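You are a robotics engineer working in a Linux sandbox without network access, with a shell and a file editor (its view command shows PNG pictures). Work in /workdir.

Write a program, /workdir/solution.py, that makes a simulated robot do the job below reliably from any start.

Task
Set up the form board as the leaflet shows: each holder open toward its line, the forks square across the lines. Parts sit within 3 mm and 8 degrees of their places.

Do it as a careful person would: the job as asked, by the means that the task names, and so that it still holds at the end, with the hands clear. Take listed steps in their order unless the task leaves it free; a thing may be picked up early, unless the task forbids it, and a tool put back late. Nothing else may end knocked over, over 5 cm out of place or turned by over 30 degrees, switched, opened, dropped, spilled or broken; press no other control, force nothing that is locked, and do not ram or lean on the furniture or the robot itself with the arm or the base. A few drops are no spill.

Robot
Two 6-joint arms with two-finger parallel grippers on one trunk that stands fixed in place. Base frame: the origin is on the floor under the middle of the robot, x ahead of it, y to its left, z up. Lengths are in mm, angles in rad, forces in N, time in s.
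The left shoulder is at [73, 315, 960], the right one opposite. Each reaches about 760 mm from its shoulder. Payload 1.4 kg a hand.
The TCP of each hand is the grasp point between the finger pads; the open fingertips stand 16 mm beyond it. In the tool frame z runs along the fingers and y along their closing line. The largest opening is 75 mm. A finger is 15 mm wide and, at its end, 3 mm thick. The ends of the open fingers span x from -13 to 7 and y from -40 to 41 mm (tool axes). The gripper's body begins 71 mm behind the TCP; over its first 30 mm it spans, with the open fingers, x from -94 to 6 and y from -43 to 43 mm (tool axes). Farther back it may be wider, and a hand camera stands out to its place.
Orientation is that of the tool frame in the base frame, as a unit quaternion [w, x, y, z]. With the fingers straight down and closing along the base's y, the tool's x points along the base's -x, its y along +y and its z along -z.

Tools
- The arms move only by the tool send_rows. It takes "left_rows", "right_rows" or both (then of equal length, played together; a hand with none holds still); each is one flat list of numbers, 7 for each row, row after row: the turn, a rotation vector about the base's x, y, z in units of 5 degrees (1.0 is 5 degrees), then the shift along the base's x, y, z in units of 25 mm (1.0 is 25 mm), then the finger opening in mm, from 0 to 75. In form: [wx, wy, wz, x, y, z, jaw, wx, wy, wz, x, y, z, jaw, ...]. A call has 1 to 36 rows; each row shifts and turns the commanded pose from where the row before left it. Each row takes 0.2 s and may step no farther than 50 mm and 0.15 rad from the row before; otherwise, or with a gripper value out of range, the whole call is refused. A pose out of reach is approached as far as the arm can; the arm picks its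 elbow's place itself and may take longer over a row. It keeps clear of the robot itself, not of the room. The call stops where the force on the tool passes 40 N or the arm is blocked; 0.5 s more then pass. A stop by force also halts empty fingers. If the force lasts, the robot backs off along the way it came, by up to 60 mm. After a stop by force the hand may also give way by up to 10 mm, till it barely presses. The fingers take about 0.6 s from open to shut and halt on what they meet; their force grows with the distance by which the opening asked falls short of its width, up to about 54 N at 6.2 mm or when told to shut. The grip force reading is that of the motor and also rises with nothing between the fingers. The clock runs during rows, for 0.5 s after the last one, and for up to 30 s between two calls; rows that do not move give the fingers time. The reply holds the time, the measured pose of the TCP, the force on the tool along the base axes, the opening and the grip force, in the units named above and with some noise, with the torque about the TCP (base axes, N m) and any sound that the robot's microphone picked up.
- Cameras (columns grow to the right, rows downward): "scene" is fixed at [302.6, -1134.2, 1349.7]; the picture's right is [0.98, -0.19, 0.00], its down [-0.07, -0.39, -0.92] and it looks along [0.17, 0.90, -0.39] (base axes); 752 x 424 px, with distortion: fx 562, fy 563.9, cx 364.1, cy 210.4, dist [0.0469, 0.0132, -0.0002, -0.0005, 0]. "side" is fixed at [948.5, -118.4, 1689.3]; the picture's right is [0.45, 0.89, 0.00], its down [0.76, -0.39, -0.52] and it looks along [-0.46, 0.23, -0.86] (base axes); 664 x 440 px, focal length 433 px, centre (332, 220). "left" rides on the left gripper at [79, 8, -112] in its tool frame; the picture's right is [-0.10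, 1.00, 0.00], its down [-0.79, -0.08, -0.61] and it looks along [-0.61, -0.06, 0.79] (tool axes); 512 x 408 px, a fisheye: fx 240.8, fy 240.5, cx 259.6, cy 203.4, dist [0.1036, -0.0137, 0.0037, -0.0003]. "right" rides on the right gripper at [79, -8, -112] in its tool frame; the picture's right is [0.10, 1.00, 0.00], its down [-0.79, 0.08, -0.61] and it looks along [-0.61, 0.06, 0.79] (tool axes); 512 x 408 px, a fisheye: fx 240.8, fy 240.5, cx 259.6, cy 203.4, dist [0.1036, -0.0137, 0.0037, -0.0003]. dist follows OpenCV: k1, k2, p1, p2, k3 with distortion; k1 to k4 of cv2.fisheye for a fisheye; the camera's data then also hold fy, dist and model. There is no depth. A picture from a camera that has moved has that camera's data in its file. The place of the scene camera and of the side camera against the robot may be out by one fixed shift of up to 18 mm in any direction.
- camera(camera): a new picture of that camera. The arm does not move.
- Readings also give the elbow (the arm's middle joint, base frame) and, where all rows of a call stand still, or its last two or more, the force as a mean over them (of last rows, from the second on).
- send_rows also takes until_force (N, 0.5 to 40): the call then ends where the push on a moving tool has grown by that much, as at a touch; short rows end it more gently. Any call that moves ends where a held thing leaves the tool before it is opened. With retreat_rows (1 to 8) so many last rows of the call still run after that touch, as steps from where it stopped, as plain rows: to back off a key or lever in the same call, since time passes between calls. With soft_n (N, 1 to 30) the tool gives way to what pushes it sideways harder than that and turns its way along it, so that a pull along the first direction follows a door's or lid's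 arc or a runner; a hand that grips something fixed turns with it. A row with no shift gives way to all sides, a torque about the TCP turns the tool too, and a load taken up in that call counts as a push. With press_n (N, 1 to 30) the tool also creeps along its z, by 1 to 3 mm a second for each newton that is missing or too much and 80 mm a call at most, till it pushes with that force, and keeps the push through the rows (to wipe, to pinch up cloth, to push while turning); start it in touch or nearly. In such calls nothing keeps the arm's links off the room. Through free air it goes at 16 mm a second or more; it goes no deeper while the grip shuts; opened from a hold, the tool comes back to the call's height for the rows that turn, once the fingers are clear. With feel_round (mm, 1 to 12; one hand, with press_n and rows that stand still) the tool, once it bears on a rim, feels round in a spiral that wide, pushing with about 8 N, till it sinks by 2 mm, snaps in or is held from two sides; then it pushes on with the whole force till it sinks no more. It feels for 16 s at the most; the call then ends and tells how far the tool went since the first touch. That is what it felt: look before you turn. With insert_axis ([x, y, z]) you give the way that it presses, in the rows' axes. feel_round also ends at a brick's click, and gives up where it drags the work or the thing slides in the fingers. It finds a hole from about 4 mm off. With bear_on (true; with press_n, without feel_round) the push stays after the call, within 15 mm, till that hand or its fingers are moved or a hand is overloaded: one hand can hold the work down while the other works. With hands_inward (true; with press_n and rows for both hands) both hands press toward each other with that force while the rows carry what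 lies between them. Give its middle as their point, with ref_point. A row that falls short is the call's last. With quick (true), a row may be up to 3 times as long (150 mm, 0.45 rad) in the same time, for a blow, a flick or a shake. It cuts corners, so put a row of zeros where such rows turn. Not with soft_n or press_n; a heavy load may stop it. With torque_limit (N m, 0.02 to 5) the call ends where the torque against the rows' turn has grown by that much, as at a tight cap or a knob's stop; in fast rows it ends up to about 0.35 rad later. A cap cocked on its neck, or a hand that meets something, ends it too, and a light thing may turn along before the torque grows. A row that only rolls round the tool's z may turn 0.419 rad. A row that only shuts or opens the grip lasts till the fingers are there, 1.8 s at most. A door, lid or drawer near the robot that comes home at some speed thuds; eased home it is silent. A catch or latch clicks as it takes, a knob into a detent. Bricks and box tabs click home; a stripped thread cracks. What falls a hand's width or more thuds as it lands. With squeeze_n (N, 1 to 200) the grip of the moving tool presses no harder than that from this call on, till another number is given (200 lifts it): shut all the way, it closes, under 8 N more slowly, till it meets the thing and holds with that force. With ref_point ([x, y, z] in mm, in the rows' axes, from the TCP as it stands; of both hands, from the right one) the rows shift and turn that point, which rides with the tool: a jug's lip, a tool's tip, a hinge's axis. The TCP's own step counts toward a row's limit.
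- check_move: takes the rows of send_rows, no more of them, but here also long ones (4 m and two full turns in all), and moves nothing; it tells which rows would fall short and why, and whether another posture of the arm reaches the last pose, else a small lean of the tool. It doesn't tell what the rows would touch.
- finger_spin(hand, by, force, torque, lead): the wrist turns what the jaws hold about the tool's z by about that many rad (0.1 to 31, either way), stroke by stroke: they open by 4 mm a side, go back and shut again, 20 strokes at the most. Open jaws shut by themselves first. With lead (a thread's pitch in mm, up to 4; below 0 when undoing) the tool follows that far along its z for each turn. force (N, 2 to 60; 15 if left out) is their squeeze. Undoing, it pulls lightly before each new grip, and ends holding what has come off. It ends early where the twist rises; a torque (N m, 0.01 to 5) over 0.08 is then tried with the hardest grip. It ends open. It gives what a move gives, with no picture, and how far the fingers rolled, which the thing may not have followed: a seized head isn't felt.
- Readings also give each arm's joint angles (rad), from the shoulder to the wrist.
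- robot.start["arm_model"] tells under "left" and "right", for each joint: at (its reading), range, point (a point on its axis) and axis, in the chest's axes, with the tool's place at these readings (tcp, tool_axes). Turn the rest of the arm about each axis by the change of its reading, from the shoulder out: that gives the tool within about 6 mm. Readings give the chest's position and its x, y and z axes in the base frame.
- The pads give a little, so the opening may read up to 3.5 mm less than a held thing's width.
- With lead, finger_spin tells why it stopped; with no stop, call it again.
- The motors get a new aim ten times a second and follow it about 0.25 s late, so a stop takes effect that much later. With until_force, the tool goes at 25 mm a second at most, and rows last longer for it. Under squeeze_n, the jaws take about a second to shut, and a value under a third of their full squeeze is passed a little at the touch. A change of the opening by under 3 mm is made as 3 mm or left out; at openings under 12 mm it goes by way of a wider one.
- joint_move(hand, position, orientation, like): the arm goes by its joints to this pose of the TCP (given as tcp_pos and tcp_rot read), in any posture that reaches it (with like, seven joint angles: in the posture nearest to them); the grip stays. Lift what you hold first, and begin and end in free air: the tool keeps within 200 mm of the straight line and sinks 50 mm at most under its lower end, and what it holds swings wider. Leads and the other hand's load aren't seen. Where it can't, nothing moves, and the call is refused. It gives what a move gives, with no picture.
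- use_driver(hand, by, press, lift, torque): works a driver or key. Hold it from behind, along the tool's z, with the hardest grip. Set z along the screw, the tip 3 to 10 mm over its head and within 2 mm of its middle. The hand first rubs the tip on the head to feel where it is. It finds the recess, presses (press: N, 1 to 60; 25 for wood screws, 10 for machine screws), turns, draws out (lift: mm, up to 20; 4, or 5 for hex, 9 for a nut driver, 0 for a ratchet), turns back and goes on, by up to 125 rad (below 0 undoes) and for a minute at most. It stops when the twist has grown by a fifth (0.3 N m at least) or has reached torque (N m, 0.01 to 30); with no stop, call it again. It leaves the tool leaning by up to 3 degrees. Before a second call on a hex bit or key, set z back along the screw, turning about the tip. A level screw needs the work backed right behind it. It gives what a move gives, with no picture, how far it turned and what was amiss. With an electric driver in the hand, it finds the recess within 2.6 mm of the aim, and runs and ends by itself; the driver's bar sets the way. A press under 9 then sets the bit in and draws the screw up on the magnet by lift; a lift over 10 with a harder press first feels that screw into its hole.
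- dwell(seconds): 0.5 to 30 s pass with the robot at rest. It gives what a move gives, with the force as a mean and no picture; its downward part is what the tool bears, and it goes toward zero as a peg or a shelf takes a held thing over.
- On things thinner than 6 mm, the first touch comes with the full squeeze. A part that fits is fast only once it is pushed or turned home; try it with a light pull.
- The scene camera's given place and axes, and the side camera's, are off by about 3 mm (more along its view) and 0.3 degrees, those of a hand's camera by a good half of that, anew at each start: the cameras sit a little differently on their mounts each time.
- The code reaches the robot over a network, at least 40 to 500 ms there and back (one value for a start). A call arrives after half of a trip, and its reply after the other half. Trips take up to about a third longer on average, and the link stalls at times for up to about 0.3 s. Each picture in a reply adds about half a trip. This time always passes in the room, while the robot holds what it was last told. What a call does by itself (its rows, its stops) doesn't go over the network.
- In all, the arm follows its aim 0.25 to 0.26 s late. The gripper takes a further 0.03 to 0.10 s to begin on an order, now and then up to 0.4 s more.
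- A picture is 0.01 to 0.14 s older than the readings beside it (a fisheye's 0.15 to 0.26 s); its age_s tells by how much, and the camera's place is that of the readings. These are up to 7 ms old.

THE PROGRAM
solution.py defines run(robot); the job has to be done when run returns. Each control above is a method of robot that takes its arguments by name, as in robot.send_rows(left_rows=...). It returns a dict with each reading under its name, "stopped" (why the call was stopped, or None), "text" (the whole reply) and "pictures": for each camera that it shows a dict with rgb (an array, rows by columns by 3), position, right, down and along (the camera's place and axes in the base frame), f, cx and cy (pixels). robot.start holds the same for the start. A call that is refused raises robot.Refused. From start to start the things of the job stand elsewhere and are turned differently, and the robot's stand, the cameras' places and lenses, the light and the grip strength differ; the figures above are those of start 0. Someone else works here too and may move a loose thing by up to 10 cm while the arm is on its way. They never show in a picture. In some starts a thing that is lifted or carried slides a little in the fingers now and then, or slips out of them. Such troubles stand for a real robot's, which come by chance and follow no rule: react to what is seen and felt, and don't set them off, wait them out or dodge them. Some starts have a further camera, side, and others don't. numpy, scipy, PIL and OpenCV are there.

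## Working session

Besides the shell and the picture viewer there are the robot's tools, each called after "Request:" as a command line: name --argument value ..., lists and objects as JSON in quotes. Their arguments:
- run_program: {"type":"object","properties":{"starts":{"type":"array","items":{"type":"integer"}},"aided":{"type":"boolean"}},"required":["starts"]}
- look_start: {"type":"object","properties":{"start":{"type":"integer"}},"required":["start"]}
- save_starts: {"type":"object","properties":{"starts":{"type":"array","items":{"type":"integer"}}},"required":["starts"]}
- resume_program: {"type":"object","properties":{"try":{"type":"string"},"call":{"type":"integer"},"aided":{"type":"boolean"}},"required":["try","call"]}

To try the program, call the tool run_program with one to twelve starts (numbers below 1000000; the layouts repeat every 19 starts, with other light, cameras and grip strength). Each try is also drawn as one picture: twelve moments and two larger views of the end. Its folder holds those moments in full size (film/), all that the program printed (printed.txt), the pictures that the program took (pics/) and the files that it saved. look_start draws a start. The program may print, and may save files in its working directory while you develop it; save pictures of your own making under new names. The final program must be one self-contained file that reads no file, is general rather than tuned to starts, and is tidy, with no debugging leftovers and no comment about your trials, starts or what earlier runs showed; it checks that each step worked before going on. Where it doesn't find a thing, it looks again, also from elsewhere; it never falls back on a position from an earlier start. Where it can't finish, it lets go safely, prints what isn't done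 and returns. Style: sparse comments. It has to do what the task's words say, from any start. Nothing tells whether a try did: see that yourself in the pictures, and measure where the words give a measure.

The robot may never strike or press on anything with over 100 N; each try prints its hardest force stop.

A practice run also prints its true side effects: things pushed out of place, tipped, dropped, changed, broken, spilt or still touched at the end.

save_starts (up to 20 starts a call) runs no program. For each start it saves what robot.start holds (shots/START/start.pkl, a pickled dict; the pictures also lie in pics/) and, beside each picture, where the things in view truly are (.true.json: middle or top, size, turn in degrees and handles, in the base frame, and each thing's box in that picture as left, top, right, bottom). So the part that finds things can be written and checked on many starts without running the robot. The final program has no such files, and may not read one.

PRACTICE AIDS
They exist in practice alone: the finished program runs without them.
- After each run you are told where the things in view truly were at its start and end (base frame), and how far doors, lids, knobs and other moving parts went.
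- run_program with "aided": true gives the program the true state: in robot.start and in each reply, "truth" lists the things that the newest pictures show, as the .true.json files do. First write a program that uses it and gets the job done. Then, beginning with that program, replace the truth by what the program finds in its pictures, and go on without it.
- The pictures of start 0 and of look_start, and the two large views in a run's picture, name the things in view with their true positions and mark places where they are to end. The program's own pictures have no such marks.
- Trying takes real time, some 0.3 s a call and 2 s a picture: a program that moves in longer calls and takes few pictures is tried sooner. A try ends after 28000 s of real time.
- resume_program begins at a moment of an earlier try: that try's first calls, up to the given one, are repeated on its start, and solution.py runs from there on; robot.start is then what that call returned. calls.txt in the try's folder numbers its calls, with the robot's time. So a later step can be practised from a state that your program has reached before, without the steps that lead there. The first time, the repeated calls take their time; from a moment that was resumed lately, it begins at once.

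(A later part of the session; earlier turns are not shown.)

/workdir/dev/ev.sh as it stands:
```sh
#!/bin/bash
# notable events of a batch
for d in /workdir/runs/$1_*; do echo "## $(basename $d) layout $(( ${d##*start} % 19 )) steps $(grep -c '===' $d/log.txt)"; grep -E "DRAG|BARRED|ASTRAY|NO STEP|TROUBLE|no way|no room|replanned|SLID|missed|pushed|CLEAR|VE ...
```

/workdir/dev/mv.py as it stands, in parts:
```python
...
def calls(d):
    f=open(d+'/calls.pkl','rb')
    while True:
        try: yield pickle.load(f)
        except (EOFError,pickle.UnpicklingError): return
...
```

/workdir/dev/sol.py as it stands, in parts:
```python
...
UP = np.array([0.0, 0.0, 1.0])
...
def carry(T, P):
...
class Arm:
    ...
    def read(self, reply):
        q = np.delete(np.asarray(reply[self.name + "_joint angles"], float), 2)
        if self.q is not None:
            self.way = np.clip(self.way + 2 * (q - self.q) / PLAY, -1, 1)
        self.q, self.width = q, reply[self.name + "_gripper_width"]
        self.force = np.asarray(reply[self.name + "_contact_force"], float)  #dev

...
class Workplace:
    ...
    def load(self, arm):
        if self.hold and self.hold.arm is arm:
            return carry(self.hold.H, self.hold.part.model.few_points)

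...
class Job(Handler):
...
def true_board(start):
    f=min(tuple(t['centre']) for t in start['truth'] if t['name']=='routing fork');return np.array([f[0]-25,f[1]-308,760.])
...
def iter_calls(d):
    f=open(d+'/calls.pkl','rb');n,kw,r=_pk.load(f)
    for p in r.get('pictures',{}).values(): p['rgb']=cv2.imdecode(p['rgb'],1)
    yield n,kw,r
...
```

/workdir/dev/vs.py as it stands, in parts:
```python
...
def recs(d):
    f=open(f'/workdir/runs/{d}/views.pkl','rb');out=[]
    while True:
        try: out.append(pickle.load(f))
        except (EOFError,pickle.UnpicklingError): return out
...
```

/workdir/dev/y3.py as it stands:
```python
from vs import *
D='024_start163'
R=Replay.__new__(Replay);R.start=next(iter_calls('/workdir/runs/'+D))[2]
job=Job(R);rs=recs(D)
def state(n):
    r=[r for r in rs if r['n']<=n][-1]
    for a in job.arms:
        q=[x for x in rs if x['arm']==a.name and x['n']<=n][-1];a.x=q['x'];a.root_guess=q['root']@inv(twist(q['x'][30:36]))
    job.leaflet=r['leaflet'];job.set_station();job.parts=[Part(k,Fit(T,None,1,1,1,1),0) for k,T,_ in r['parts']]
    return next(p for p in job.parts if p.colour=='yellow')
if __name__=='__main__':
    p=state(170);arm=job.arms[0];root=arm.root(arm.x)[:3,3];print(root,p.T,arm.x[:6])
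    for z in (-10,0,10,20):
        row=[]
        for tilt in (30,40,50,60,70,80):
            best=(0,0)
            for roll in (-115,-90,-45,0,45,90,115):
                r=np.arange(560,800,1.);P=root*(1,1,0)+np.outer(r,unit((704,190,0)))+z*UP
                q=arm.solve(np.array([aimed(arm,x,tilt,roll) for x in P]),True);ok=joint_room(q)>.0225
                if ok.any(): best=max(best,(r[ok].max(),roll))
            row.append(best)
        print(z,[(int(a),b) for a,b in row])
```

Request:
run_program --starts '[207,208,209,211,213,220]' --aided true

```text
start 207: the program ran to its end; ended at 987 s after 508 calls; force stops 0; side effects: none; picture: runs/030_start207/film.png
truly, at the start (base frame, mm): clip nest middle [300.0, 214.0, 762.0], turned -25.0 degrees; clip nest middle [461.0, 350.0, 762.0], turned -112.0 degrees; guide post middle [288.0, 271.0, 776.0], turned -7.0 degrees; guide post middle [718.0, 340.0, 776.0], turned 168.0 degrees; guide post middle [583.0, 203.0, 761.0], turned 1.0 degrees; guide post middle [280.0, 154.0, 776.0], turned -144.0 degrees; routing fork middle [485.0, 312.0, 783.0], turned -90.0 degrees; routing fork middle [485.0, 258.0, 783.0], turned -90.0 degrees; routing fork middle [535.0, 312.0, 783.0], turned -90.0 degrees; routing fork middle [535.0, 258.0, 783.0], turned -90.0 degrees; routing fork middle [585.0, 312.0, 783.0], turned -90.0 degrees; connector holder middle [288.0, -364.0, 762.0], turned -157.0 degrees; connector holder middle [637.0, -396.0, 762.0], turned -31.0 degrees; connector holder middle [517.0, -310.0, 761.0], turned 0.0 degrees; connector holder middle [358.0, -480.0, 762.0], turned -52.0 degrees
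truly, at the end (base frame, mm): clip nest middle [370.0, -198.0, 768.0], turned -22.0 degrees; clip nest middle [460.0, -28.0, 768.0], turned 6.0 degrees; guide post middle [485.0, 44.0, 782.0], turned 104.0 degrees; guide post middle [433.0, -62.0, 782.0], turned -173.0 degrees; guide post middle [405.0, -111.0, 782.0], turned 92.0 degrees; guide post middle [489.0, -158.0, 782.0], turned 3.0 degrees; routing fork middle [460.0, 91.0, 783.0], turned -90.0 degrees; routing fork middle [495.0, -205.0, 783.0], turned -45.0 degrees; routing fork middle [460.0, -125.0, 783.0], turned -90.0 degrees; routing fork middle [526.0, 20.0, 783.0], turned 0.0 degrees; routing fork middle [370.0, -155.0, 783.0], turned -90.0 degrees; connector holder middle [460.0, 151.0, 768.0], turned 90.0 degrees; connector holder middle [578.0, 21.0, 768.0], turned 0.0 degrees; connector holder middle [370.0, -252.0, 768.0], turned -90.0 degrees; connector holder middle [540.0, -250.0, 768.0], turned -45.0 degrees
VERDICT ok [1.02 0.  ]
calls 508 clock 986.8 cpu 126

start 208: the program ran to its end; ended at 1213 s after 641 calls; force stops 0; side effects: none; picture: runs/030_start208/film.png
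truly, at the start (base frame, mm): clip nest middle [667.0, 239.0, 762.0], turned -165.0 degrees; clip nest middle [330.0, 273.0, 762.0], turned -93.0 degrees; guide post middle [580.0, 115.0, 757.0], turned 59.0 degrees; guide post middle [326.0, 318.0, 777.0], turned 122.0 degrees; guide post middle [554.0, 311.0, 777.0], turned -105.0 degrees; guide post middle [438.0, 302.0, 776.0], turned -78.0 degrees; routing fork middle [485.0, 212.0, 783.0], turned -90.0 degrees; routing fork middle [485.0, 158.0, 783.0], turned -90.0 degrees; routing fork middle [535.0, 212.0, 783.0], turned -90.0 degrees; routing fork middle [535.0, 158.0, 783.0], turned -90.0 degrees; routing fork middle [585.0, 212.0, 783.0], turned -90.0 degrees; connector holder middle [322.0, -525.0, 758.0], turned -27.0 degrees; connector holder middle [263.0, -260.0, 758.0], turned 107.0 degrees; connector holder middle [467.0, -568.0, 762.0], turned 99.0 degrees; connector holder middle [724.0, -405.0, 762.0], turned -63.0 degrees
truly, at the end (base frame, mm): clip nest middle [370.0, -298.0, 768.0], turned -144.0 degrees; clip nest middle [460.0, -128.0, 768.0], turned 132.0 degrees; guide post middle [405.0, -211.0, 782.0], turned -59.0 degrees; guide post middle [489.0, -258.0, 782.0], turned 128.0 degrees; guide post middle [485.0, -56.0, 782.0], turned -136.0 degrees; guide post middle [433.0, -162.0, 782.0], turned -54.0 degrees; routing fork middle [526.0, -80.0, 783.0], turned 0.0 degrees; routing fork middle [460.0, -10.0, 783.0], turned -90.0 degrees; routing fork middle [460.0, -225.0, 783.0], turned 90.0 degrees; routing fork middle [495.0, -305.0, 783.0], turned -47.0 degrees; routing fork middle [370.0, -255.0, 783.0], turned 90.0 degrees; connector holder middle [460.0, 50.0, 768.0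], turned 91.0 degrees; connector holder middle [578.0, -79.0, 768.0], turned 0.0 degrees; connector holder middle [370.0, -352.0, 768.0], turned -90.0 degrees; connector holder middle [540.0, -350.0, 768.0], turned -45.0 degrees
VERDICT ok [1.02 2.  ]
calls 641 clock 1212.8 cpu 144

start 209: the program ran to its end; ended at 1058 s after 527 calls; force stops 0; side effects: none; picture: runs/030_start209/film.png
truly, at the start (base frame, mm): clip nest middle [317.0, 233.0, 762.0], turned 98.0 degrees; clip nest middle [558.0, 355.0, 762.0], turned 20.0 degrees; guide post middle [362.0, 567.0, 776.0], turned 36.0 degrees; guide post middle [328.0, 132.0, 776.0], turned -19.0 degrees; guide post middle [677.0, 539.0, 776.0], turned 107.0 degrees; guide post middle [332.0, 428.0, 776.0], turned 52.0 degrees; routing fork middle [535.0, 462.0, 783.0], turned -90.0 degrees; routing fork middle [535.0, 408.0, 783.0], turned -90.0 degrees; routing fork middle [585.0, 462.0, 783.0], turned -90.0 degrees; routing fork middle [585.0, 408.0, 783.0], turned -90.0 degrees; routing fork middle [635.0, 462.0, 783.0], turned -90.0 degrees; connector holder middle [488.0, -338.0, 762.0], turned -26.0 degrees; connector holder middle [583.0, -333.0, 762.0], turned 29.0 degrees; connector holder middle [662.0, -292.0, 762.0], turned 150.0 degrees; connector holder middle [316.0, -229.0, 758.0], turned -95.0 degrees
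truly, at the end (base frame, mm): clip nest middle [510.0, 122.0, 768.0], turned -118.0 degrees; clip nest middle [420.0, -48.0, 768.0], turned -109.0 degrees; guide post middle [483.0, 88.0, 782.0], turned 110.0 degrees; guide post middle [539.0, -8.0, 782.0], turned -177.0 degrees; guide post middle [455.0, 39.0, 782.0], turned 95.0 degrees; guide post middle [535.0, 194.0, 782.0], turned -156.0 degrees; routing fork middle [576.0, 170.0, 783.0], turned -179.0 degrees; routing fork middle [545.0, -55.0, 783.0], turned -46.0 degrees; routing fork middle [510.0, 25.0, 783.0], turned -90.0 degrees; routing fork middle [510.0, 240.0, 783.0], turned -90.0 degrees; routing fork middle [420.0, -5.0, 783.0], turned -90.0 degrees; connector holder middle [510.0, 300.0, 768.0], turned 90.0 degrees; connector holder middle [628.0, 170.0, 768.0], turned 0.0 degrees; connector holder middle [420.0, -102.0, 768.0], turned -90.0 degrees; connector holder middle [590.0, -100.0, 768.0], turned -46.0 degrees
VERDICT ok [0.4 1. ]
calls 527 clock 1057.2 cpu 123

start 211: the program ran to its end; ended at 1005 s after 593 calls; force stops 0; side effects: none; picture: runs/030_start211/film.png
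truly, at the start (base frame, mm): clip nest middle [353.0, 472.0, 762.0], turned 175.0 degrees; clip nest middle [556.0, 443.0, 762.0], turned 14.0 degrees; guide post middle [506.0, 273.0, 760.0], turned -172.0 degrees; guide post middle [476.0, 443.0, 777.0], turned -26.0 degrees; guide post middle [600.0, 273.0, 760.0], turned -90.0 degrees; guide post middle [280.0, 149.0, 776.0], turned 86.0 degrees; routing fork middle [485.0, 362.0, 783.0], turned -90.0 degrees; routing fork middle [485.0, 308.0, 783.0], turned -90.0 degrees; routing fork middle [535.0, 362.0, 783.0], turned -90.0 degrees; routing fork middle [535.0, 308.0, 783.0], turned -96.0 degrees; routing fork middle [585.0, 362.0, 783.0], turned -90.0 degrees; connector holder middle [446.0, -455.0, 762.0], turned 104.0 degrees; connector holder middle [279.0, -246.0, 758.0], turned 58.0 degrees; connector holder middle [630.0, -314.0, 758.0], turned -96.0 degrees; connector holder middle [287.0, -360.0, 762.0], turned 123.0 degrees
truly, at the end (base frame, mm): clip nest middle [460.0, 22.0, 768.0], turned -5.0 degrees; clip nest middle [370.0, -148.0, 768.0], turned -72.0 degrees; guide post middle [433.0, -12.0, 782.0], turned 127.0 degrees; guide post middle [485.0, 94.0, 782.0], turned -71.0 degrees; guide post middle [405.0, -61.0, 782.0], turned 103.0 degrees; guide post middle [489.0, -108.0, 782.0], turned 51.0 degrees; routing fork middle [460.0, 140.0, 783.0], turned -90.0 degrees; routing fork middle [495.0, -155.0, 783.0], turned -45.0 degrees; routing fork middle [460.0, -75.0, 783.0], turned -90.0 degrees; routing fork middle [526.0, 70.0, 783.0], turned -180.0 degrees; routing fork middle [370.0, -105.0, 783.0], turned -90.0 degrees; connector holder middle [460.0, 200.0, 768.0], turned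 90.0 degrees; connector holder middle [578.0, 70.0, 768.0], turned 0.0 degrees; connector holder middle [370.0, -202.0, 768.0], turned -90.0 degrees; connector holder middle [540.0, -200.0, 768.0], turned -45.0 degrees
VERDICT ok [0.4 0. ]
calls 593 clock 1004.9 cpu 132

start 213: the program ran to its end; ended at 1020 s after 566 calls; force stops 0; side effects: none; picture: runs/030_start213/film.png
truly, at the start (base frame, mm): clip nest middle [645.0, 463.0, 762.0], turned -30.0 degrees; clip nest middle [293.0, 172.0, 762.0], turned -163.0 degrees; guide post middle [280.0, 530.0, 776.0], turned -45.0 degrees; guide post middle [273.0, 124.0, 776.0], turned 159.0 degrees; guide post middle [655.0, 232.0, 776.0], turned -88.0 degrees; guide post middle [272.0, 262.0, 776.0], turned -171.0 degrees; routing fork middle [485.0, 412.0, 783.0], turned -90.0 degrees; routing fork middle [485.0, 358.0, 783.0], turned -90.0 degrees; routing fork middle [535.0, 412.0, 783.0], turned -90.0 degrees; routing fork middle [535.0, 358.0, 783.0], turned -90.0 degrees; routing fork middle [585.0, 412.0, 783.0], turned -90.0 degrees; connector holder middle [320.0, -388.0, 762.0], turned -123.0 degrees; connector holder middle [447.0, -333.0, 764.0], turned 79.0 degrees; connector holder middle [691.0, -327.0, 762.0], turned 5.0 degrees; connector holder middle [525.0, -208.0, 758.0], turned 175.0 degrees
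truly, at the end (base frame, mm): clip nest middle [370.0, -98.0, 768.0], turned -132.0 degrees; clip nest middle [460.0, 72.0, 768.0], turned -103.0 degrees; guide post middle [485.0, 144.0, 782.0], turned -120.0 degrees; guide post middle [489.0, -58.0, 782.0], turned -23.0 degrees; guide post middle [405.0, -11.0, 782.0], turned 8.0 degrees; guide post middle [433.0, 38.0, 782.0], turned -38.0 degrees; routing fork middle [460.0, 190.0, 783.0], turned -89.0 degrees; routing fork middle [495.0, -105.0, 783.0], turned -45.0 degrees; routing fork middle [370.0, -55.0, 783.0], turned -90.0 degrees; routing fork middle [526.0, 120.0, 783.0], turned -180.0 degrees; routing fork middle [460.0, -25.0, 783.0], turned -89.0 degrees; connector holder middle [460.0, 251.0, 768.0], turned 90.0 degrees; connector holder middle [578.0, 120.0, 768.0], turned 0.0 degrees; connector holder middle [370.0, -152.0, 768.0], turned -90.0 degrees; connector holder middle [540.0, -150.0, 768.0], turned -45.0 degrees
VERDICT ok [1.02 1.  ]
calls 566 clock 1019.4 cpu 134

start 220: the program ran to its end; ended at 1415 s after 786 calls; force stops 0; side effects: none; picture: runs/030_start220/film.png
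truly, at the start (base frame, mm): clip nest middle [454.0, 416.0, 762.0], turned -32.0 degrees; clip nest middle [370.0, 150.0, 762.0], turned -167.0 degrees; guide post middle [531.0, 419.0, 776.0], turned 56.0 degrees; guide post middle [422.0, 364.0, 776.0], turned 169.0 degrees; guide post middle [510.0, 208.0, 776.0], turned -47.0 degrees; guide post middle [382.0, 251.0, 776.0], turned 98.0 degrees; routing fork middle [585.0, 312.0, 783.0], turned -90.0 degrees; routing fork middle [585.0, 258.0, 783.0], turned -90.0 degrees; routing fork middle [635.0, 312.0, 783.0], turned -90.0 degrees; routing fork middle [635.0, 258.0, 783.0], turned -90.0 degrees; routing fork middle [685.0, 312.0, 783.0], turned -90.0 degrees; connector holder middle [381.0, -306.0, 762.0], turned 53.0 degrees; connector holder middle [510.0, -317.0, 763.0], turned -23.0 degrees; connector holder middle [761.0, -109.0, 758.0], turned -97.0 degrees; connector holder middle [377.0, -222.0, 758.0], turned -36.0 degrees
truly, at the end (base frame, mm): clip nest middle [470.0, -198.0, 768.0], turned -44.0 degrees; clip nest middle [560.0, -28.0, 768.0], turned 167.0 degrees; guide post middle [533.0, -62.0, 782.0], turned -88.0 degrees; guide post middle [585.0, 44.0, 782.0], turned 100.0 degrees; guide post middle [505.0, -111.0, 782.0], turned -90.0 degrees; guide post middle [589.0, -158.0, 782.0], turned 113.0 degrees; routing fork middle [626.0, 20.0, 783.0], turned 0.0 degrees; routing fork middle [595.0, -205.0, 783.0], turned -46.0 degrees; routing fork middle [560.0, 90.0, 783.0], turned -90.0 degrees; routing fork middle [560.0, -125.0, 783.0], turned -91.0 degrees; routing fork middle [470.0, -155.0, 783.0], turned -89.0 degrees; connector holder middle [560.0, 150.0, 768.0],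 turned 90.0 degrees; connector holder middle [678.0, 20.0, 768.0], turned 0.0 degrees; connector holder middle [470.0, -252.0, 768.0], turned -90.0 degrees; connector holder middle [640.0, -250.0, 768.0], turned -45.0 degrees
VERDICT ok [0.4 1. ]
calls 786 clock 1414.3 cpu 168
```

```bash
cd /workdir && dev/ev.sh 030 16 150
```

```text
## 030_start207 layout 17 steps 18
VERDICT ok [1.02 0. ]
## 030_start208 layout 18 steps 25
[159] === DRAG green [ 263.99 -255.03 5.81] [-109.41 -16.58 0. ] [ -0.14 -0.7 0.7 252.18 -0.99 0.06 -0.14 -274.91 0.06 -0.72 -0.7 36.27]
[191] === DRAG green [ 247.93 -266.18 -1.79] [-73.81 81.84 0. ] [ 0.14 0.7 0.7 247.73 0.99 -0.06 -0.14 -277.54 -0.05 0.72 -0.7 29.05]
[227] hold carried w 45.6 SLID [0.8 3.7 3.4] alt [0.8 3.7 3.4] gain 0.38 of 1.12 err [ 0.9 1.6 -2.2] tilt 42/43 dyaw -0.0
VERDICT ok [1.02 2. ]
## 030_start209 layout 0 steps 19
VERDICT ok [0.4 1. ]
## 030_start211 layout 2 steps 21
VERDICT ok [0.4 0. ]
## 030_start213 layout 4 steps 21
[65] TROUBLE 0 Stopped('stopped in row 6 (right hand): the held thing left the tool; the commanded pose is now the measured one')
[137] hold carried w 35.1 SLID [-28. -1.8 12. ] alt [-28. -1.8 12. ] gain 0.35 of 0.87 err [ 0.4 -0.9 1.3] tilt 28/29 dyaw -0.3
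[137] replanned [ -90. -202. 0.] 4.1008343050164475
[147] pushed [-0.62 -1.25 3.16] [-2.3 -3.2 -0.7]
[179] pushed [-1.33 0.05 3.24] [ 5.6 -1.8 0.1]
VERDICT ok [1.02 1. ]
## 030_start220 layout 11 steps 30
[55] stock 14 {'black': 1} open 15 leaflet [232. 28.] views 18
[190] === DRAG yellow [204.55 -60.15 -1.88] [-26.06 -88.06 0. ] [ 0.42 -0.53 0.74 198.43 -0.89 -0.4 0.22 -46.98 0.18 -0.75 -0.64 27.82]
[219] === DRAG yellow [204.19 -62.92 -2.14] [-26.91 -88.09 0. ] [ -0.14 0.66 0.74 198.59 0.97 -0.04 0.22 -53.9 0.18 0.75 -0.64 27.51]
[238] === DRAG yellow [191.84 -74.8 6.39] [-23.07 -95.16 0. ] [ -0.24 0.63 0.74 169.95 0.97 0.11 0.22 -61.16 0.06 0.77 -0.64 38.7 ]
[252] === DRAG yellow [196.77 -72. 0.03] [ -25.59 -106.75 0. ] [ -0.22 0.63 0.74 190.89 0.97 0.09 0.21 -69.82 0.06 0.77 -0.64 25.72]
[293] === DRAG yellow [ 179.39 -167.34 -1.75] [ -0.63 -92.67 -0. ] [ 0.2 -0.67 0.71 170.45 -0.98 -0.18 0.11 -152.73 0.06 -0.72 -0.7 28.91]
[320] === DRAG yellow [ 188.09 -207.08 -1.39] [ -30.75 -105.31 0. ] [ -0.04 0.7 0.71 184.06 1. -0.02 0.07 -195.76 0.06 0.72 -0.7 29.28]
VERDICT ok [0.4 1. ]
```

```bash
cd /workdir && awk '/DRAG/{f=1} f' runs/030_start220/log.txt | cut -c1-190 | head -46; echo; awk '/DRAG/{f=1} f' runs/030_start208/log.txt | cut -c1-190 | head -24
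```

```text
[190] === DRAG yellow [204.55 -60.15  -1.88] [-26.06 -88.06   0.  ] [  0.42  -0.53   0.74 198.43  -0.89  -0.4    0.22 -46.98   0.18  -0.75  -0.64  27.82]
[205] dragged [-28.09 -58.72  -0.  ] [ 5.3  2.2 -1. ]
[213] inspected yellow [195.5 -87.8  10.9] tilt 63 yaw -21.3 [-0.37 -0.35 -0.16  0.01  2.  ] err [ -5.5 -22.2  11. ] tilt 63/90 dyaw -104.3 
[219] inspected yellow [204.2 -62.9  -2.1] tilt 89 yaw 83.6 [1.06 0.65 0.62 0.09 2.  ] err [ 0.  -0.4 -0.2] tilt 89/90 dyaw 0.6 
[219] === DRAG yellow [204.19 -62.92  -2.14] [-26.91 -88.09   0.  ] [ -0.14   0.66   0.74 198.59   0.97  -0.04   0.22 -53.9    0.18   0.75  -0.64  27.51]
[230] dragged [-30.83 -57.69  -0.  ] [ 9.8  1.6 -1.6]
[235] review yellow [ 176.45 -114.84   -2.14] [-0.68 -0.08  0.9   1.06] [0.47 0.57 0.79 0.12 1.  ] [34.23  1.78]
[238] inspected yellow [191.8 -74.8   6.4] tilt 8 yaw -87.8 [0.62 0.54 0.67 0.01 2.  ] err [-4.8 -3.7  4.2] tilt 8/90 dyaw -170.8 
[238] === DRAG yellow [191.84 -74.8    6.39] [-23.07 -95.16   0.  ] [ -0.24   0.63   0.74 169.95   0.97   0.11   0.22 -61.16   0.06   0.77  -0.64  38.7 ]
[244] dragged [-18.94  -3.52  -0.  ] [-3.2 -0.3  2.4]
[252] inspected yellow [196.8 -72.    0. ] tilt 79 yaw -101.9 [0.85 0.49 0.53 0.02 2.  ] err [ 4.8 -1.9  1.2] tilt 79/90 dyaw 175.1 
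[252] === DRAG yellow [196.77 -72.     0.03] [ -25.59 -106.75    0.  ] [ -0.22   0.63   0.74 190.89   0.97   0.09   0.21 -69.82   0.06   0.77  -0.64  25.72]
[267] dragged [ -24.19 -109.26    0.  ] [5.2 1.5 1.9]
[275] inspected yellow [ 174.7 -166.2    1.6] tilt 88 yaw -102.5 [0.48 0.39 0.38 0.03 2.  ] err [-4.4  0.7  3.5] tilt 88/90 dyaw 178.5 
[275] === yellow [ 174 -166    1] tilt 88 right cost 28.4 tool tilt 47 grasp at [ 0. -9.  7.] dir [0.  0.7 0.7] y [-1.  0.  0.] RELAY [-139. -435.   -2.] t 487 cpu 62
[278] before pick yellow [ 178.8 -167.8   -2.4] tilt 90 yaw -101.5 [0.61 0.5  0.54 0.07 2.  ] err [-0.3 -1.  -0.3] tilt 90/90 dyaw 179.5 
[282] at grasp [-0.29  0.34  0.    1.13  1.19  0.49] opening 75
[283] gripped 46.2 of 45.6
[287] released yellow [ 180.2 -166.1   -2. ] tilt 90 yaw -97.8 [0.7  0.44 0.49 0.25 1.  ] err [0.1 0.4 0. ] tilt 90/90 dyaw 179.2 
[293] inspected yellow [ 179.4 -167.3   -1.8] tilt 89 yaw 83.6 [1.1  0.65 0.59 0.05 2.  ] err [-0.8 -0.9  0.2] tilt 89/90 dyaw 0.6 
[293] === DRAG yellow [ 179.39 -167.34   -1.75] [ -0.63 -92.67  -0.  ] [   0.2    -0.67    0.71  170.45   -0.98   -0.18    0.11 -152.73    0.06   -0.72   -0.7    28.91]
[306] dragged [-18.45 -98.71  -0.  ] [2.3 0.9 1. ]
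[311] review yellow [ 162.79 -256.17   -1.75] [-0.94 -0.25  0.98  1.1 ] [0.43 0.16 0.22 0.03 1.  ] [39.24  2.66]
[317] review yellow [ 175.25 -211.43    7.13] [0.13 0.1  1.   0.92] [0.72 0.3  0.37 0.02 1.  ] [7.34 1.72]
[320] inspected yellow [ 188.1 -207.1   -1.4] tilt 88 yaw 82.4 [0.91 0.53 0.55 0.01 2.  ] err [-1.1 -0.5  0.5] tilt 88/90 dyaw 0.4 
[320] === DRAG yellow [ 188.09 -207.08   -1.39] [ -30.75 -105.31    0.  ] [  -0.04    0.7     0.71  184.06    1.     -0.02    0.07 -195.76    0.06    0.72   -0.7    29.28]
[335] dragged [ -30.38 -106.57   -0.  ] [6.6 0.4 1.6]
[343] review yellow [ 160.75 -302.99   -1.39] [-0.21 -0.22  1.    0.91] [0.84 0.47 0.53 0.09 1.  ] [19.08  3.01]
[343] inspected yellow [ 168.2 -285.4   -1.9] tilt 88 yaw 74.8 [0.96 0.55 0.66 0.1  2.  ] err [ 0.2 -0.3 -0. ] tilt 88/90 dyaw -1.2 
[343] === yellow [ 168 -285   -1] tilt 88 right cost 27.1 tool tilt 47 grasp at [0. 9. 7.] dir [-0.  -0.7  0.7] y [ 1. -0.  0.] RELAY [ -83. -406.   -2.] t 595 cpu 73
[346] before pick yellow [ 168.2 -285.6   -1.8] tilt 89 yaw 74.9 [0.99 0.54 0.74 0.09 3.  ] err [ 0.1 -0.5  0.1] tilt 89/90 dyaw -1.1 
[350] at grasp [-0.03 -0.12 -0.05 -1.83  1.12 -2.46] opening 68
[351] gripped 45.3 of 45.6
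[352] hold gripped w 45.3 stay [0.5 0.1 0. ] alt [8.6 2.3 1.6] gain 0.15 of 0.75  err [ 0.7 -0.1  0. ] tilt 89/90 dyaw -0.8
[356] hold carried w 45.3 stay [0.  0.1 0. ] alt [-0.  -0.2  0.6] gain 0.01 of 0.97 noreg err [-0.7  0.3  0.8] tilt 91/92 dyaw -0.8
[362] released yellow [ -70.1 -412.6   -1.9] tilt 89 yaw 58.6 [1.29 0.74 0.83 0.25 1.  ] err [ 1.3 -0.4 -0. ] tilt 89/90 dyaw -0.4 
[368] inspected yellow [ -71.8 -412.    -1.9] tilt 89 yaw 58.9 [0.86 0.75 0.72 0.13 2.  ] err [-0.4  0.2  0. ] tilt 89/90 dyaw -0.1 
[368] === yellow [ -71 -412   -1] tilt 89 right cost 13.0 tool tilt 46 grasp at [ 0. 13. 12.] dir [ 0.7 -0.7 -0. ] y [-0. -0. -1.] RELAY [ -36. -138.   12.] t 636 cpu 78
[371] before pick yellow [ -71.6 -412.5   -2.4] tilt 89 yaw 58.6 [0.88 0.7  0.63 0.25 3.  ] err [-0.2 -0.3 -0.4] tilt 89/90 dyaw -0.4 
[374] at grasp [ 0.15  0.03 -0.18 -1.19 -0.77 -1.03] opening 74
[375] gripped 23.0 of 23.3
[376] hold gripped w 23.0 stay [ 0.   0.3 -0.1] alt [ 1.4 -1.3 -1. ] gain 0.04 of 0.56 noreg err [ 0.2 -0.8 -1.6] tilt 89/90 dyaw -0.7
[380] hold carried w 23.0 stay [ 0.  -0.8 -0.4] alt [13.8  1.6  1.8] gain 0.04 of 0.66  err [ 0.3 -0.5 -0.3] tilt 44/45 dyaw 0.2
[385] released yellow [ -33.9 -146.9   20.5] tilt 42 yaw -8.2 [0.98 0.58 0.58 0.25 1.  ] err [ 1.5 -1.1 -0.6] tilt 42/42 dyaw -0.2 
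[391] inspected yellow [ -35.2 -145.8   20.7] tilt 42 yaw -8.5 [1.1  0.68 0.75 0.25 2.  ] err [ 0.2 -0.1 -0.4] tilt 42/42 dyaw -0.5 
[391] === yellow [ -35 -145   20] tilt 42 right cost 2.0 tool tilt 42 grasp at [ 0.  9. 12.] dir [ 0.  0. -1.] y [ 1. -0.  0.] DIRECT [ -90. -202.    0.] t 677 cpu 82

[159] === DRAG green [ 263.99 -255.03    5.81] [-109.41  -16.58    0.  ] [  -0.14   -0.7     0.7   252.18   -0.99    0.06   -0.14 -274.91    0.06   -0.72   -0.7    36.27]
[165] dragged [-29.6    2.34  -0.  ] [ 6.7 -0.8 -1.5]
[173] inspected green [ 246.8 -266.9   -0.8] tilt 90 yaw 123.4 [1.06 0.64 0.62 0.23 2.  ] err [-1.7 -0.6  1.2] tilt 90/90 dyaw 3.4 
[173] === green [ 246 -266    0] tilt 90 right cost 12.2 tool tilt 47 grasp at [ 0. -9.  7.] dir [ 0.   0.7 -0.7] y [ 1. -0.  0.] RELAY [ -22. -101.   12.] t 334 cpu 49
[176] before pick green [ 248.9 -266.5   -1.9] tilt 89 yaw 119.7 [1.24 0.73 0.8  0.25 2.  ] err [ 0.6 -0.4  0.1] tilt 89/90 dyaw -0.3 
[180] at grasp [-0.09 -0.18  0.11 -2.74  0.45 -0.04] opening 75
[181] gripped 49.5 of 45.6
[185] released green [ 246.6 -266.4   -2. ] tilt 89 yaw 115.7 [1.25 0.69 0.86 0.25 1.  ] err [-0.6  0.5 -0. ] tilt 89/90 dyaw -0.3 
[191] inspected green [ 247.9 -266.2   -1.8] tilt 90 yaw 117.4 [1.   0.65 0.52 0.25 2.  ] err [0.7 0.8 0.2] tilt 90/90 dyaw 1.4 
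[191] === DRAG green [ 247.93 -266.18   -1.79] [-73.81  81.84   0.  ] [   0.14    0.7     0.7   247.73    0.99   -0.06   -0.14 -277.54   -0.05    0.72   -0.7    29.05]
[201] dragged [-54.85  45.49  -0.  ] [-0.2 -0.1  1.2]
[209] inspected green [ 213.  -243.7    8.1] tilt 104 yaw -1.8 [-0.38 -0.26 -0.17  0.05  2.  ] err [-35.5  14.5  11.2] tilt 104/90 dyaw -112.8 
[215] inspected green [ 246.2 -264.    -2. ] tilt 90 yaw 112.6 [1.03 0.59 0.62 0.25 2.  ] err [ 0.  -0.4 -0. ] tilt 90/90 dyaw 1.6 
[215] === green [ 246 -264   -2] tilt 90 right cost 10.9 tool tilt 46 grasp at [ 0. -9. 12.] dir [ 0.   0.7 -0.7] y [ 1. -0.  0.] RELAY [   2. -427.   -8.] t 400 cpu 56
[218] before pick green [ 247.3 -264.5   -1.8] tilt 90 yaw 112.5 [1.16 0.7  0.71 0.25 3.  ] err [ 1.2 -0.9  0.2] tilt 90/90 dyaw 1.5 
[221] at grasp [-0.06 -0.03 -0.32 -0.24  0.97 -0.08] opening 75
[222] gripped 45.6 of 45.6
[223] hold gripped w 45.6 stay [ 0.4 -0.1 -0.2] alt [1.1 3.8 2.4] gain 0.17 of 0.52 noreg err [2.8 0.7 4.1] tilt 90/90 dyaw 0.4
[227] hold carried w 45.6 SLID [0.8 3.7 3.4] alt [0.8 3.7 3.4] gain 0.38 of 1.12  err [ 0.9  1.6 -2.2] tilt 42/43 dyaw -0.0
[234] released green [  -4.6 -432.7    0.7] tilt 41 yaw 135.5 [1.23 0.72 0.77 0.25 1.  ] err [ 0.4  0.3 -0.5] tilt 41/42 dyaw 0.5 
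[240] inspected green [  -5.1 -433.1    1. ] tilt 41 yaw 135.0 [1.25 0.76 0.77 0.25 2.  ] err [-0.2 -0.1 -0.1] tilt 41/42 dyaw 0.0 
[240] === green [  -5 -433    1] tilt 41 right cost 2.5 tool tilt 41 grasp at [ 0.  9. 12.] dir [ 0.  0. -1.] y [ 1. -0.  0.] DIRECT [  80. -200.    0.] t 439 cpu 61
[243] before pick green [  -4.4 -433.     1.4] tilt 42 yaw 135.5 [1.18 0.72 0.72 0.25 3.  ] err [0.6 0.  0.3] tilt 42/42 dyaw 0.5 
[245] at grasp [-0.14  0.38 -0.59  0.28 -0.27 -0.43] opening 68
```

```bash
cd /workdir/dev && cat > y4.py <<'E'
import sys,y3,pickle
from y3 import *
D,a,b=sys.argv[1],int(sys.argv[2]),int(sys.argv[3])
y3.rs=recs(D);f=open('/workdir/runs/'+D+'/calls.pkl','rb');n=0
state(a);arm=job.arms[0];st=next(iter_calls('/workdir/runs/'+D))[2];B=true_board(st)
j2=Job.__new__(Job)
while True:
    try: name,kw,r=pickle.load(f)
    except EOFError: break
    if a<=n<=b and name=='send_rows' and 'right_rows' in kw:
        arm.read(r);arm.aim=arm.q
        t=[t for t in (r.get('truth') or []) if t['name'].startswith('conn') and t['centre'][0]-B[0]>150]
        print(n,len(kw['right_rows'])//7,carry(arm.tool,15*UP).round(1),np.array(r['right_contact_force']),[(np.array(x['centre'])-B,x['tilt'],x['yaw']) for x in t],'q',(arm.q[1:4]*1e3).round())
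    n+=1
E
OMP_NUM_THREADS=1 python3 y4.py 030_start220 190 275
```

```text
194 36 [209.2 -44.4  46.8] [-8.9 -3.6  1.8] [(array([201., -59.,  -2.]), 90, -97.0)] q [1398.  571.  250.]
196 2 [210.9 -44.5  47.5] [-7.5 -4.2  1.8] [(array([201., -59.,  -2.]), 90, -97.0)] q [1405.  560.  248.]
197 6 [212.1 -45.   29.2] [-6.8 -4.   1.8] [(array([201., -59.,  -2.]), 90, -97.0)] q [1452.  541.  216.]
198 2 [210.8 -43.9  26.9] [ 0.  -0.2  1.3] [(array([201., -59.,  -2.]), 90, -97.0)] q [1457.  534.  225.]
199 2 [210.4 -43.5  24.7] [3.8 0.6 0.9] [(array([201., -59.,  -2.]), 90, -97.0)] q [1459.  538.  220.]
200 4 [207.3 -44.4  16.3] [-0.9 -0.5  1.7] [(array([201., -59.,  -2.]), 90, -97.0)] q [1461.  555.  216.]
201 4 [205.9 -43.9  14.8] [-8.6 -3.7  4.6] [(array([201., -59.,  -2.]), 90, -97.0)] q [1475.  517.  258.]
202 4 [206.2 -45.3  15.1] [8.6 3.8 1.8] [(array([201., -59.,  -2.]), 90, -97.0)] q [1429.  637.  150.]
203 4 [201.3 -63.7  14.8] [-0.5 -0.3  4.2] [(array([200., -60.,  -2.]), 89, -97.0)] q [1351.  798.   70.]
204 4 [197.8 -81.9  15.8] [6.6 2.7 1.1] [(array([200., -61.,  -2.]), 90, -97.0)] q [1299.  902.   19.]
205 4 [ 180.5 -102.8   -9.5] [ 5.3  2.2 -1. ] [(array([200., -62.,  -2.]), 90, -97.0)] q [1279.  984.   42.]
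207 8 [ 180.9 -102.2   35.1] [ 0.2 -0.2 -3.1] [(array([200., -62.,  -2.]), 90, -97.0)] q [1187.  977.  147.]
209 35 [  66.1 -217.8  201.3] [ 1.   0.9 -1. ] [(array([200., -62.,  -2.]), 90, -97.0)] q [ 789.  841. 1075.]
212 20 [ 26.8 -37.  200.6] [6.7 0.6 0.9] [(array([200., -62.,  -2.]), 90, -97.0)] q [ 661. 1187.  527.]
215 22 [  23.1 -109.   119.3] [-2.5 -0.8  0.7] [(array([200., -62.,  -2.]), 90, -97.0)] q [ 841. 1026.  904.]
218 28 [-34.5 -86.6  92.3] [-1.6 -0.8 -0.3] [(array([200., -62.,  -2.]), 90, -97.0)] q [ 850. 1052. 1114.]
221 15 [209.7 -47.8  45.8] [-8.8 -2.   1.2] [(array([200., -62.,  -2.]), 90, -97.0)] q [1395.  586.  237.]
222 6 [210.5 -47.9  27.7] [-3.5  0.2  2.4] [(array([200., -62.,  -2.]), 90, -97.0)] q [1431.  592.  187.]
223 2 [210.1 -51.8  24.3] [ 0.1  0.2 -0.6] [(array([200., -62.,  -2.]), 90, -97.0)] q [1436.  585.  201.]
224 2 [211.5 -52.   25. ] [ 0.3 -0.7  0.1] [(array([200., -62.,  -2.]), 90, -97.0)] q [1440.  579.  197.]
225 4 [207.9 -52.8  17.2] [9.  2.3 0.8] [(array([200., -62.,  -2.]), 90, -97.0)] q [1445.  583.  209.]
226 4 [207.5 -51.9  15.2] [5.4 1.5 3.2] [(array([200., -62.,  -2.]), 90, -97.0)] q [1459.  555.  232.]
227 4 [206.3 -53.6  16.6] [13.   3.7  0.8] [(array([200., -62.,  -2.]), 90, -97.0)] q [1405.  689.  117.]
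228 4 [200.8 -69.9  16. ] [10.9  3.5  1.4] [(array([200., -62.,  -2.]), 90, -97.0)] q [1347.  805.   70.]
229 4 [196.1 -84.5  15.4] [4.3 2.3 2.3] [(array([196., -74.,   0.]), 90, -97.0)] q [1302.  906.   12.]
230 4 [ 178.2 -108.7  -12.5] [ 9.8  1.6 -1.6] [(array([196., -71.,  -2.]), 90, -97.0)] q [1281. 1000.   23.]
232 8 [ 178.2 -107.9   33. ] [-2.7 -0.2 -1.3] [(array([196., -71.,  -2.]), 90, -97.0)] q [1182. 1009.  113.]
234 13 [  57.2 -211.3  108.3] [ 5.9  1.1 -1.2] [(array([196., -71.,  -2.]), 90, -97.0)] q [ 660. 1438.  459.]
237 12 [ -84.6 -206.9  178.7] [ 2.7  1.2 -0.7] [(array([196., -71.,  -2.]), 90, -97.0)] q [ 396. 1443. 1084.]
240 16 [181.3 -60.9  53.4] [-13.   -3.7   2.7] [(array([196., -71.,  -2.]), 90, -97.0)] q [1187.  955.   82.]
241 6 [182.8 -59.6  36.6] [-1.9 -0.5  2.3] [(array([196., -71.,  -2.]), 90, -97.0)] q [1222.  963.   28.]
242 2 [180.5 -56.9  35.6] [-6.6 -1.6  2.9] [(array([196., -71.,  -2.]), 90, -97.0)] q [1223.  958.   42.]
243 4 [174.7 -58.8  23.2] [-5.4 -0.5  2.3] [(array([196., -71.,  -2.]), 90, -97.0)] q [1230.  970.   54.]
244 4 [161.9 -61.4  -5.4] [-3.2 -0.3  2.4] [(array([196., -71.,  -2.]), 90, -97.0)] q [1265.  958.  110.]
246 9 [161.5 -60.8  50.1] [-2.4 -1.  -2.6] [(array([196., -71.,  -2.]), 90, -97.0)] q [1155.  948.  229.]
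248 14 [ 44.7 -84.8 179.4] [ 5.4  2.2 -0.2] [(array([196., -71.,  -2.]), 90, -97.0)] q [824. 831. 997.]
251 12 [  -6.1 -225.1  190.4] [2.4 0.5 0.7] [(array([196., -71.,  -2.]), 90, -97.0)] q [ 609. 1094. 1007.]
254 17 [204.1 -67.7  45.5] [-6.3 -2.1  2.1] [(array([196., -71.,  -2.]), 90, -97.0)] q [1321.  724.  166.]
255 6 [201.2 -69.6  18.3] [-4.1 -1.5  1.6] [(array([196., -71.,  -2.]), 90, -97.0)] q [1363.  735.  131.]
256 2 [202.7 -65.2  22.3] [-7.7 -2.3  1.4] [(array([196., -71.,  -2.]), 90, -97.0)] q [1363.  731.  120.]
257 2 [203.3 -64.1  26.3] [-0.6  0.6  0.3] [(array([196., -71.,  -2.]), 90, -97.0)] q [1361.  719.  133.]
258 4 [199.5 -64.9  14.8] [-7.6 -1.2  2.9] [(array([196., -71.,  -2.]), 90, -97.0)] q [1367.  744.  115.]
259 4 [198.3 -65.1  14.3] [-4.6 -0.7  4.5] [(array([196., -71.,  -2.]), 90, -97.0)] q [1367.  738.  131.]
260 4 [198.4 -67.6  15.2] [12.3  2.9  0.1] [(array([196., -71.,  -2.]), 90, -97.0)] q [1349.  791.   73.]
261 4 [195.7 -89.7  15.2] [0.8 1.7 2.6] [(array([194., -79.,  -1.]), 90, -97.0)] q [1302.  888.   26.]
262 4 [ 191.  -103.9   15.6] [11.6  3.4  0.7] [(array([189., -94.,  -2.]), 90, -97.0)] q [1262.  972.  -19.]
263 4 [ 187.5 -120.8   14.7] [10.5  2.2  0.2] [(array([ 186., -110.,   -1.]), 90, -97.0)] q [1234. 1030.  -42.]
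264 4 [ 184.8 -134.6   15.1] [6.2 2.9 2.8] [(array([ 183., -124.,   -1.]), 90, -98.0)] q [1210. 1080.  -68.]
265 4 [ 181.9 -148.7   14.5] [5.5 2.2 2.4] [(array([ 181., -137.,   -1.]), 90, -99.0)] q [1189. 1129.  -98.]
266 4 [ 178.2 -161.1   15. ] [10.1  1.1  1. ] [(array([ 177., -149.,   -1.]), 90, -100.0)] q [1166. 1175. -120.]
267 4 [ 176.  -177.    14.8] [5.2 1.5 1.9] [(array([ 175., -166.,   -2.]), 90, -100.0)] q [1148. 1218. -150.]
269 8 [ 178.5 -175.    44.4] [ 5.2 -0.4 -2.8] [(array([ 175., -166.,   -2.]), 90, -101.0)] q [1091. 1216. -106.]
271 14 [  68.3 -226.5  151.1] [-5.1 -1.9 -2.2] [(array([ 175., -166.,   -2.]), 90, -101.0)] q [ 684. 1239.  632.]
274 11 [ -22.7 -200.3  204.8] [5.2 1.4 0.7] [(array([ 175., -166.,   -2.]), 90, -101.0)] q [ 375. 1463.  759.]
```

```bash
cd /workdir && ls src dev && wc -l src/*
```

```text
dev:
__pycache__
a.txt
a1.py
a2.py
a3.py
a4.py
a5.py
b.txt
board.py
cal.pkl
cal1.py
cal2.py
cases_holder.pkl
cases_post.pkl
col.py
cr.py
e1.py
e10.py
e11.py
e2.py
e3.py
e4.py
e5.py
e6.py
e7.py
e8.py
e9.py
ed.py
ev.sh
f1.py
f2.py
f3.py
f4.py
f5.py
f6.py
f7.py
f8.py
fake.py
final.py
final_a.py
g1.py
g2.py
geo.py
h0.py
h1.py
h2.py
h3.py
h4.py
h5.py
h6.py
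harness.py
holds_013.pkl
jd.py
kin.py
lf.py
lg.sh
lint.py
mos0.py
mv.py
n1.py
n2.py
nestruns.pkl
nests.pkl
ortho.py
p1.py
p2.py
p3.py
r1.py
r2.py
r3.py
r4.py
rect.py
sheet.py
sol.py
sol022.py
st.py
t1.py
t2.py
t4.py
views.py
vs.py
w1.py
y1.py
y2.py
y3.py
y4.py
y5.py
y6.py
z1.py
z10.py
z2.py
z3.py
z4.py
z5.py
z6.py
z7.py
z8.py
z9.py

src:
10_base.py
20_station.py
25_parts.py
30_view.py
40_arm.py
45_ground.py
50_finding.py
60_workplace.py
65_lookout.py
70_planning.py
80_handling.py
90_job.py
   233 src/10_base.py
   125 src/20_station.py
   131 src/25_parts.py
   201 src/30_view.py
   327 src/40_arm.py
    54 src/45_ground.py
   292 src/50_finding.py
   141 src/60_workplace.py
   318 src/65_lookout.py
   269 src/70_planning.py
   275 src/80_handling.py
   119 src/90_job.py
  2485 total
```

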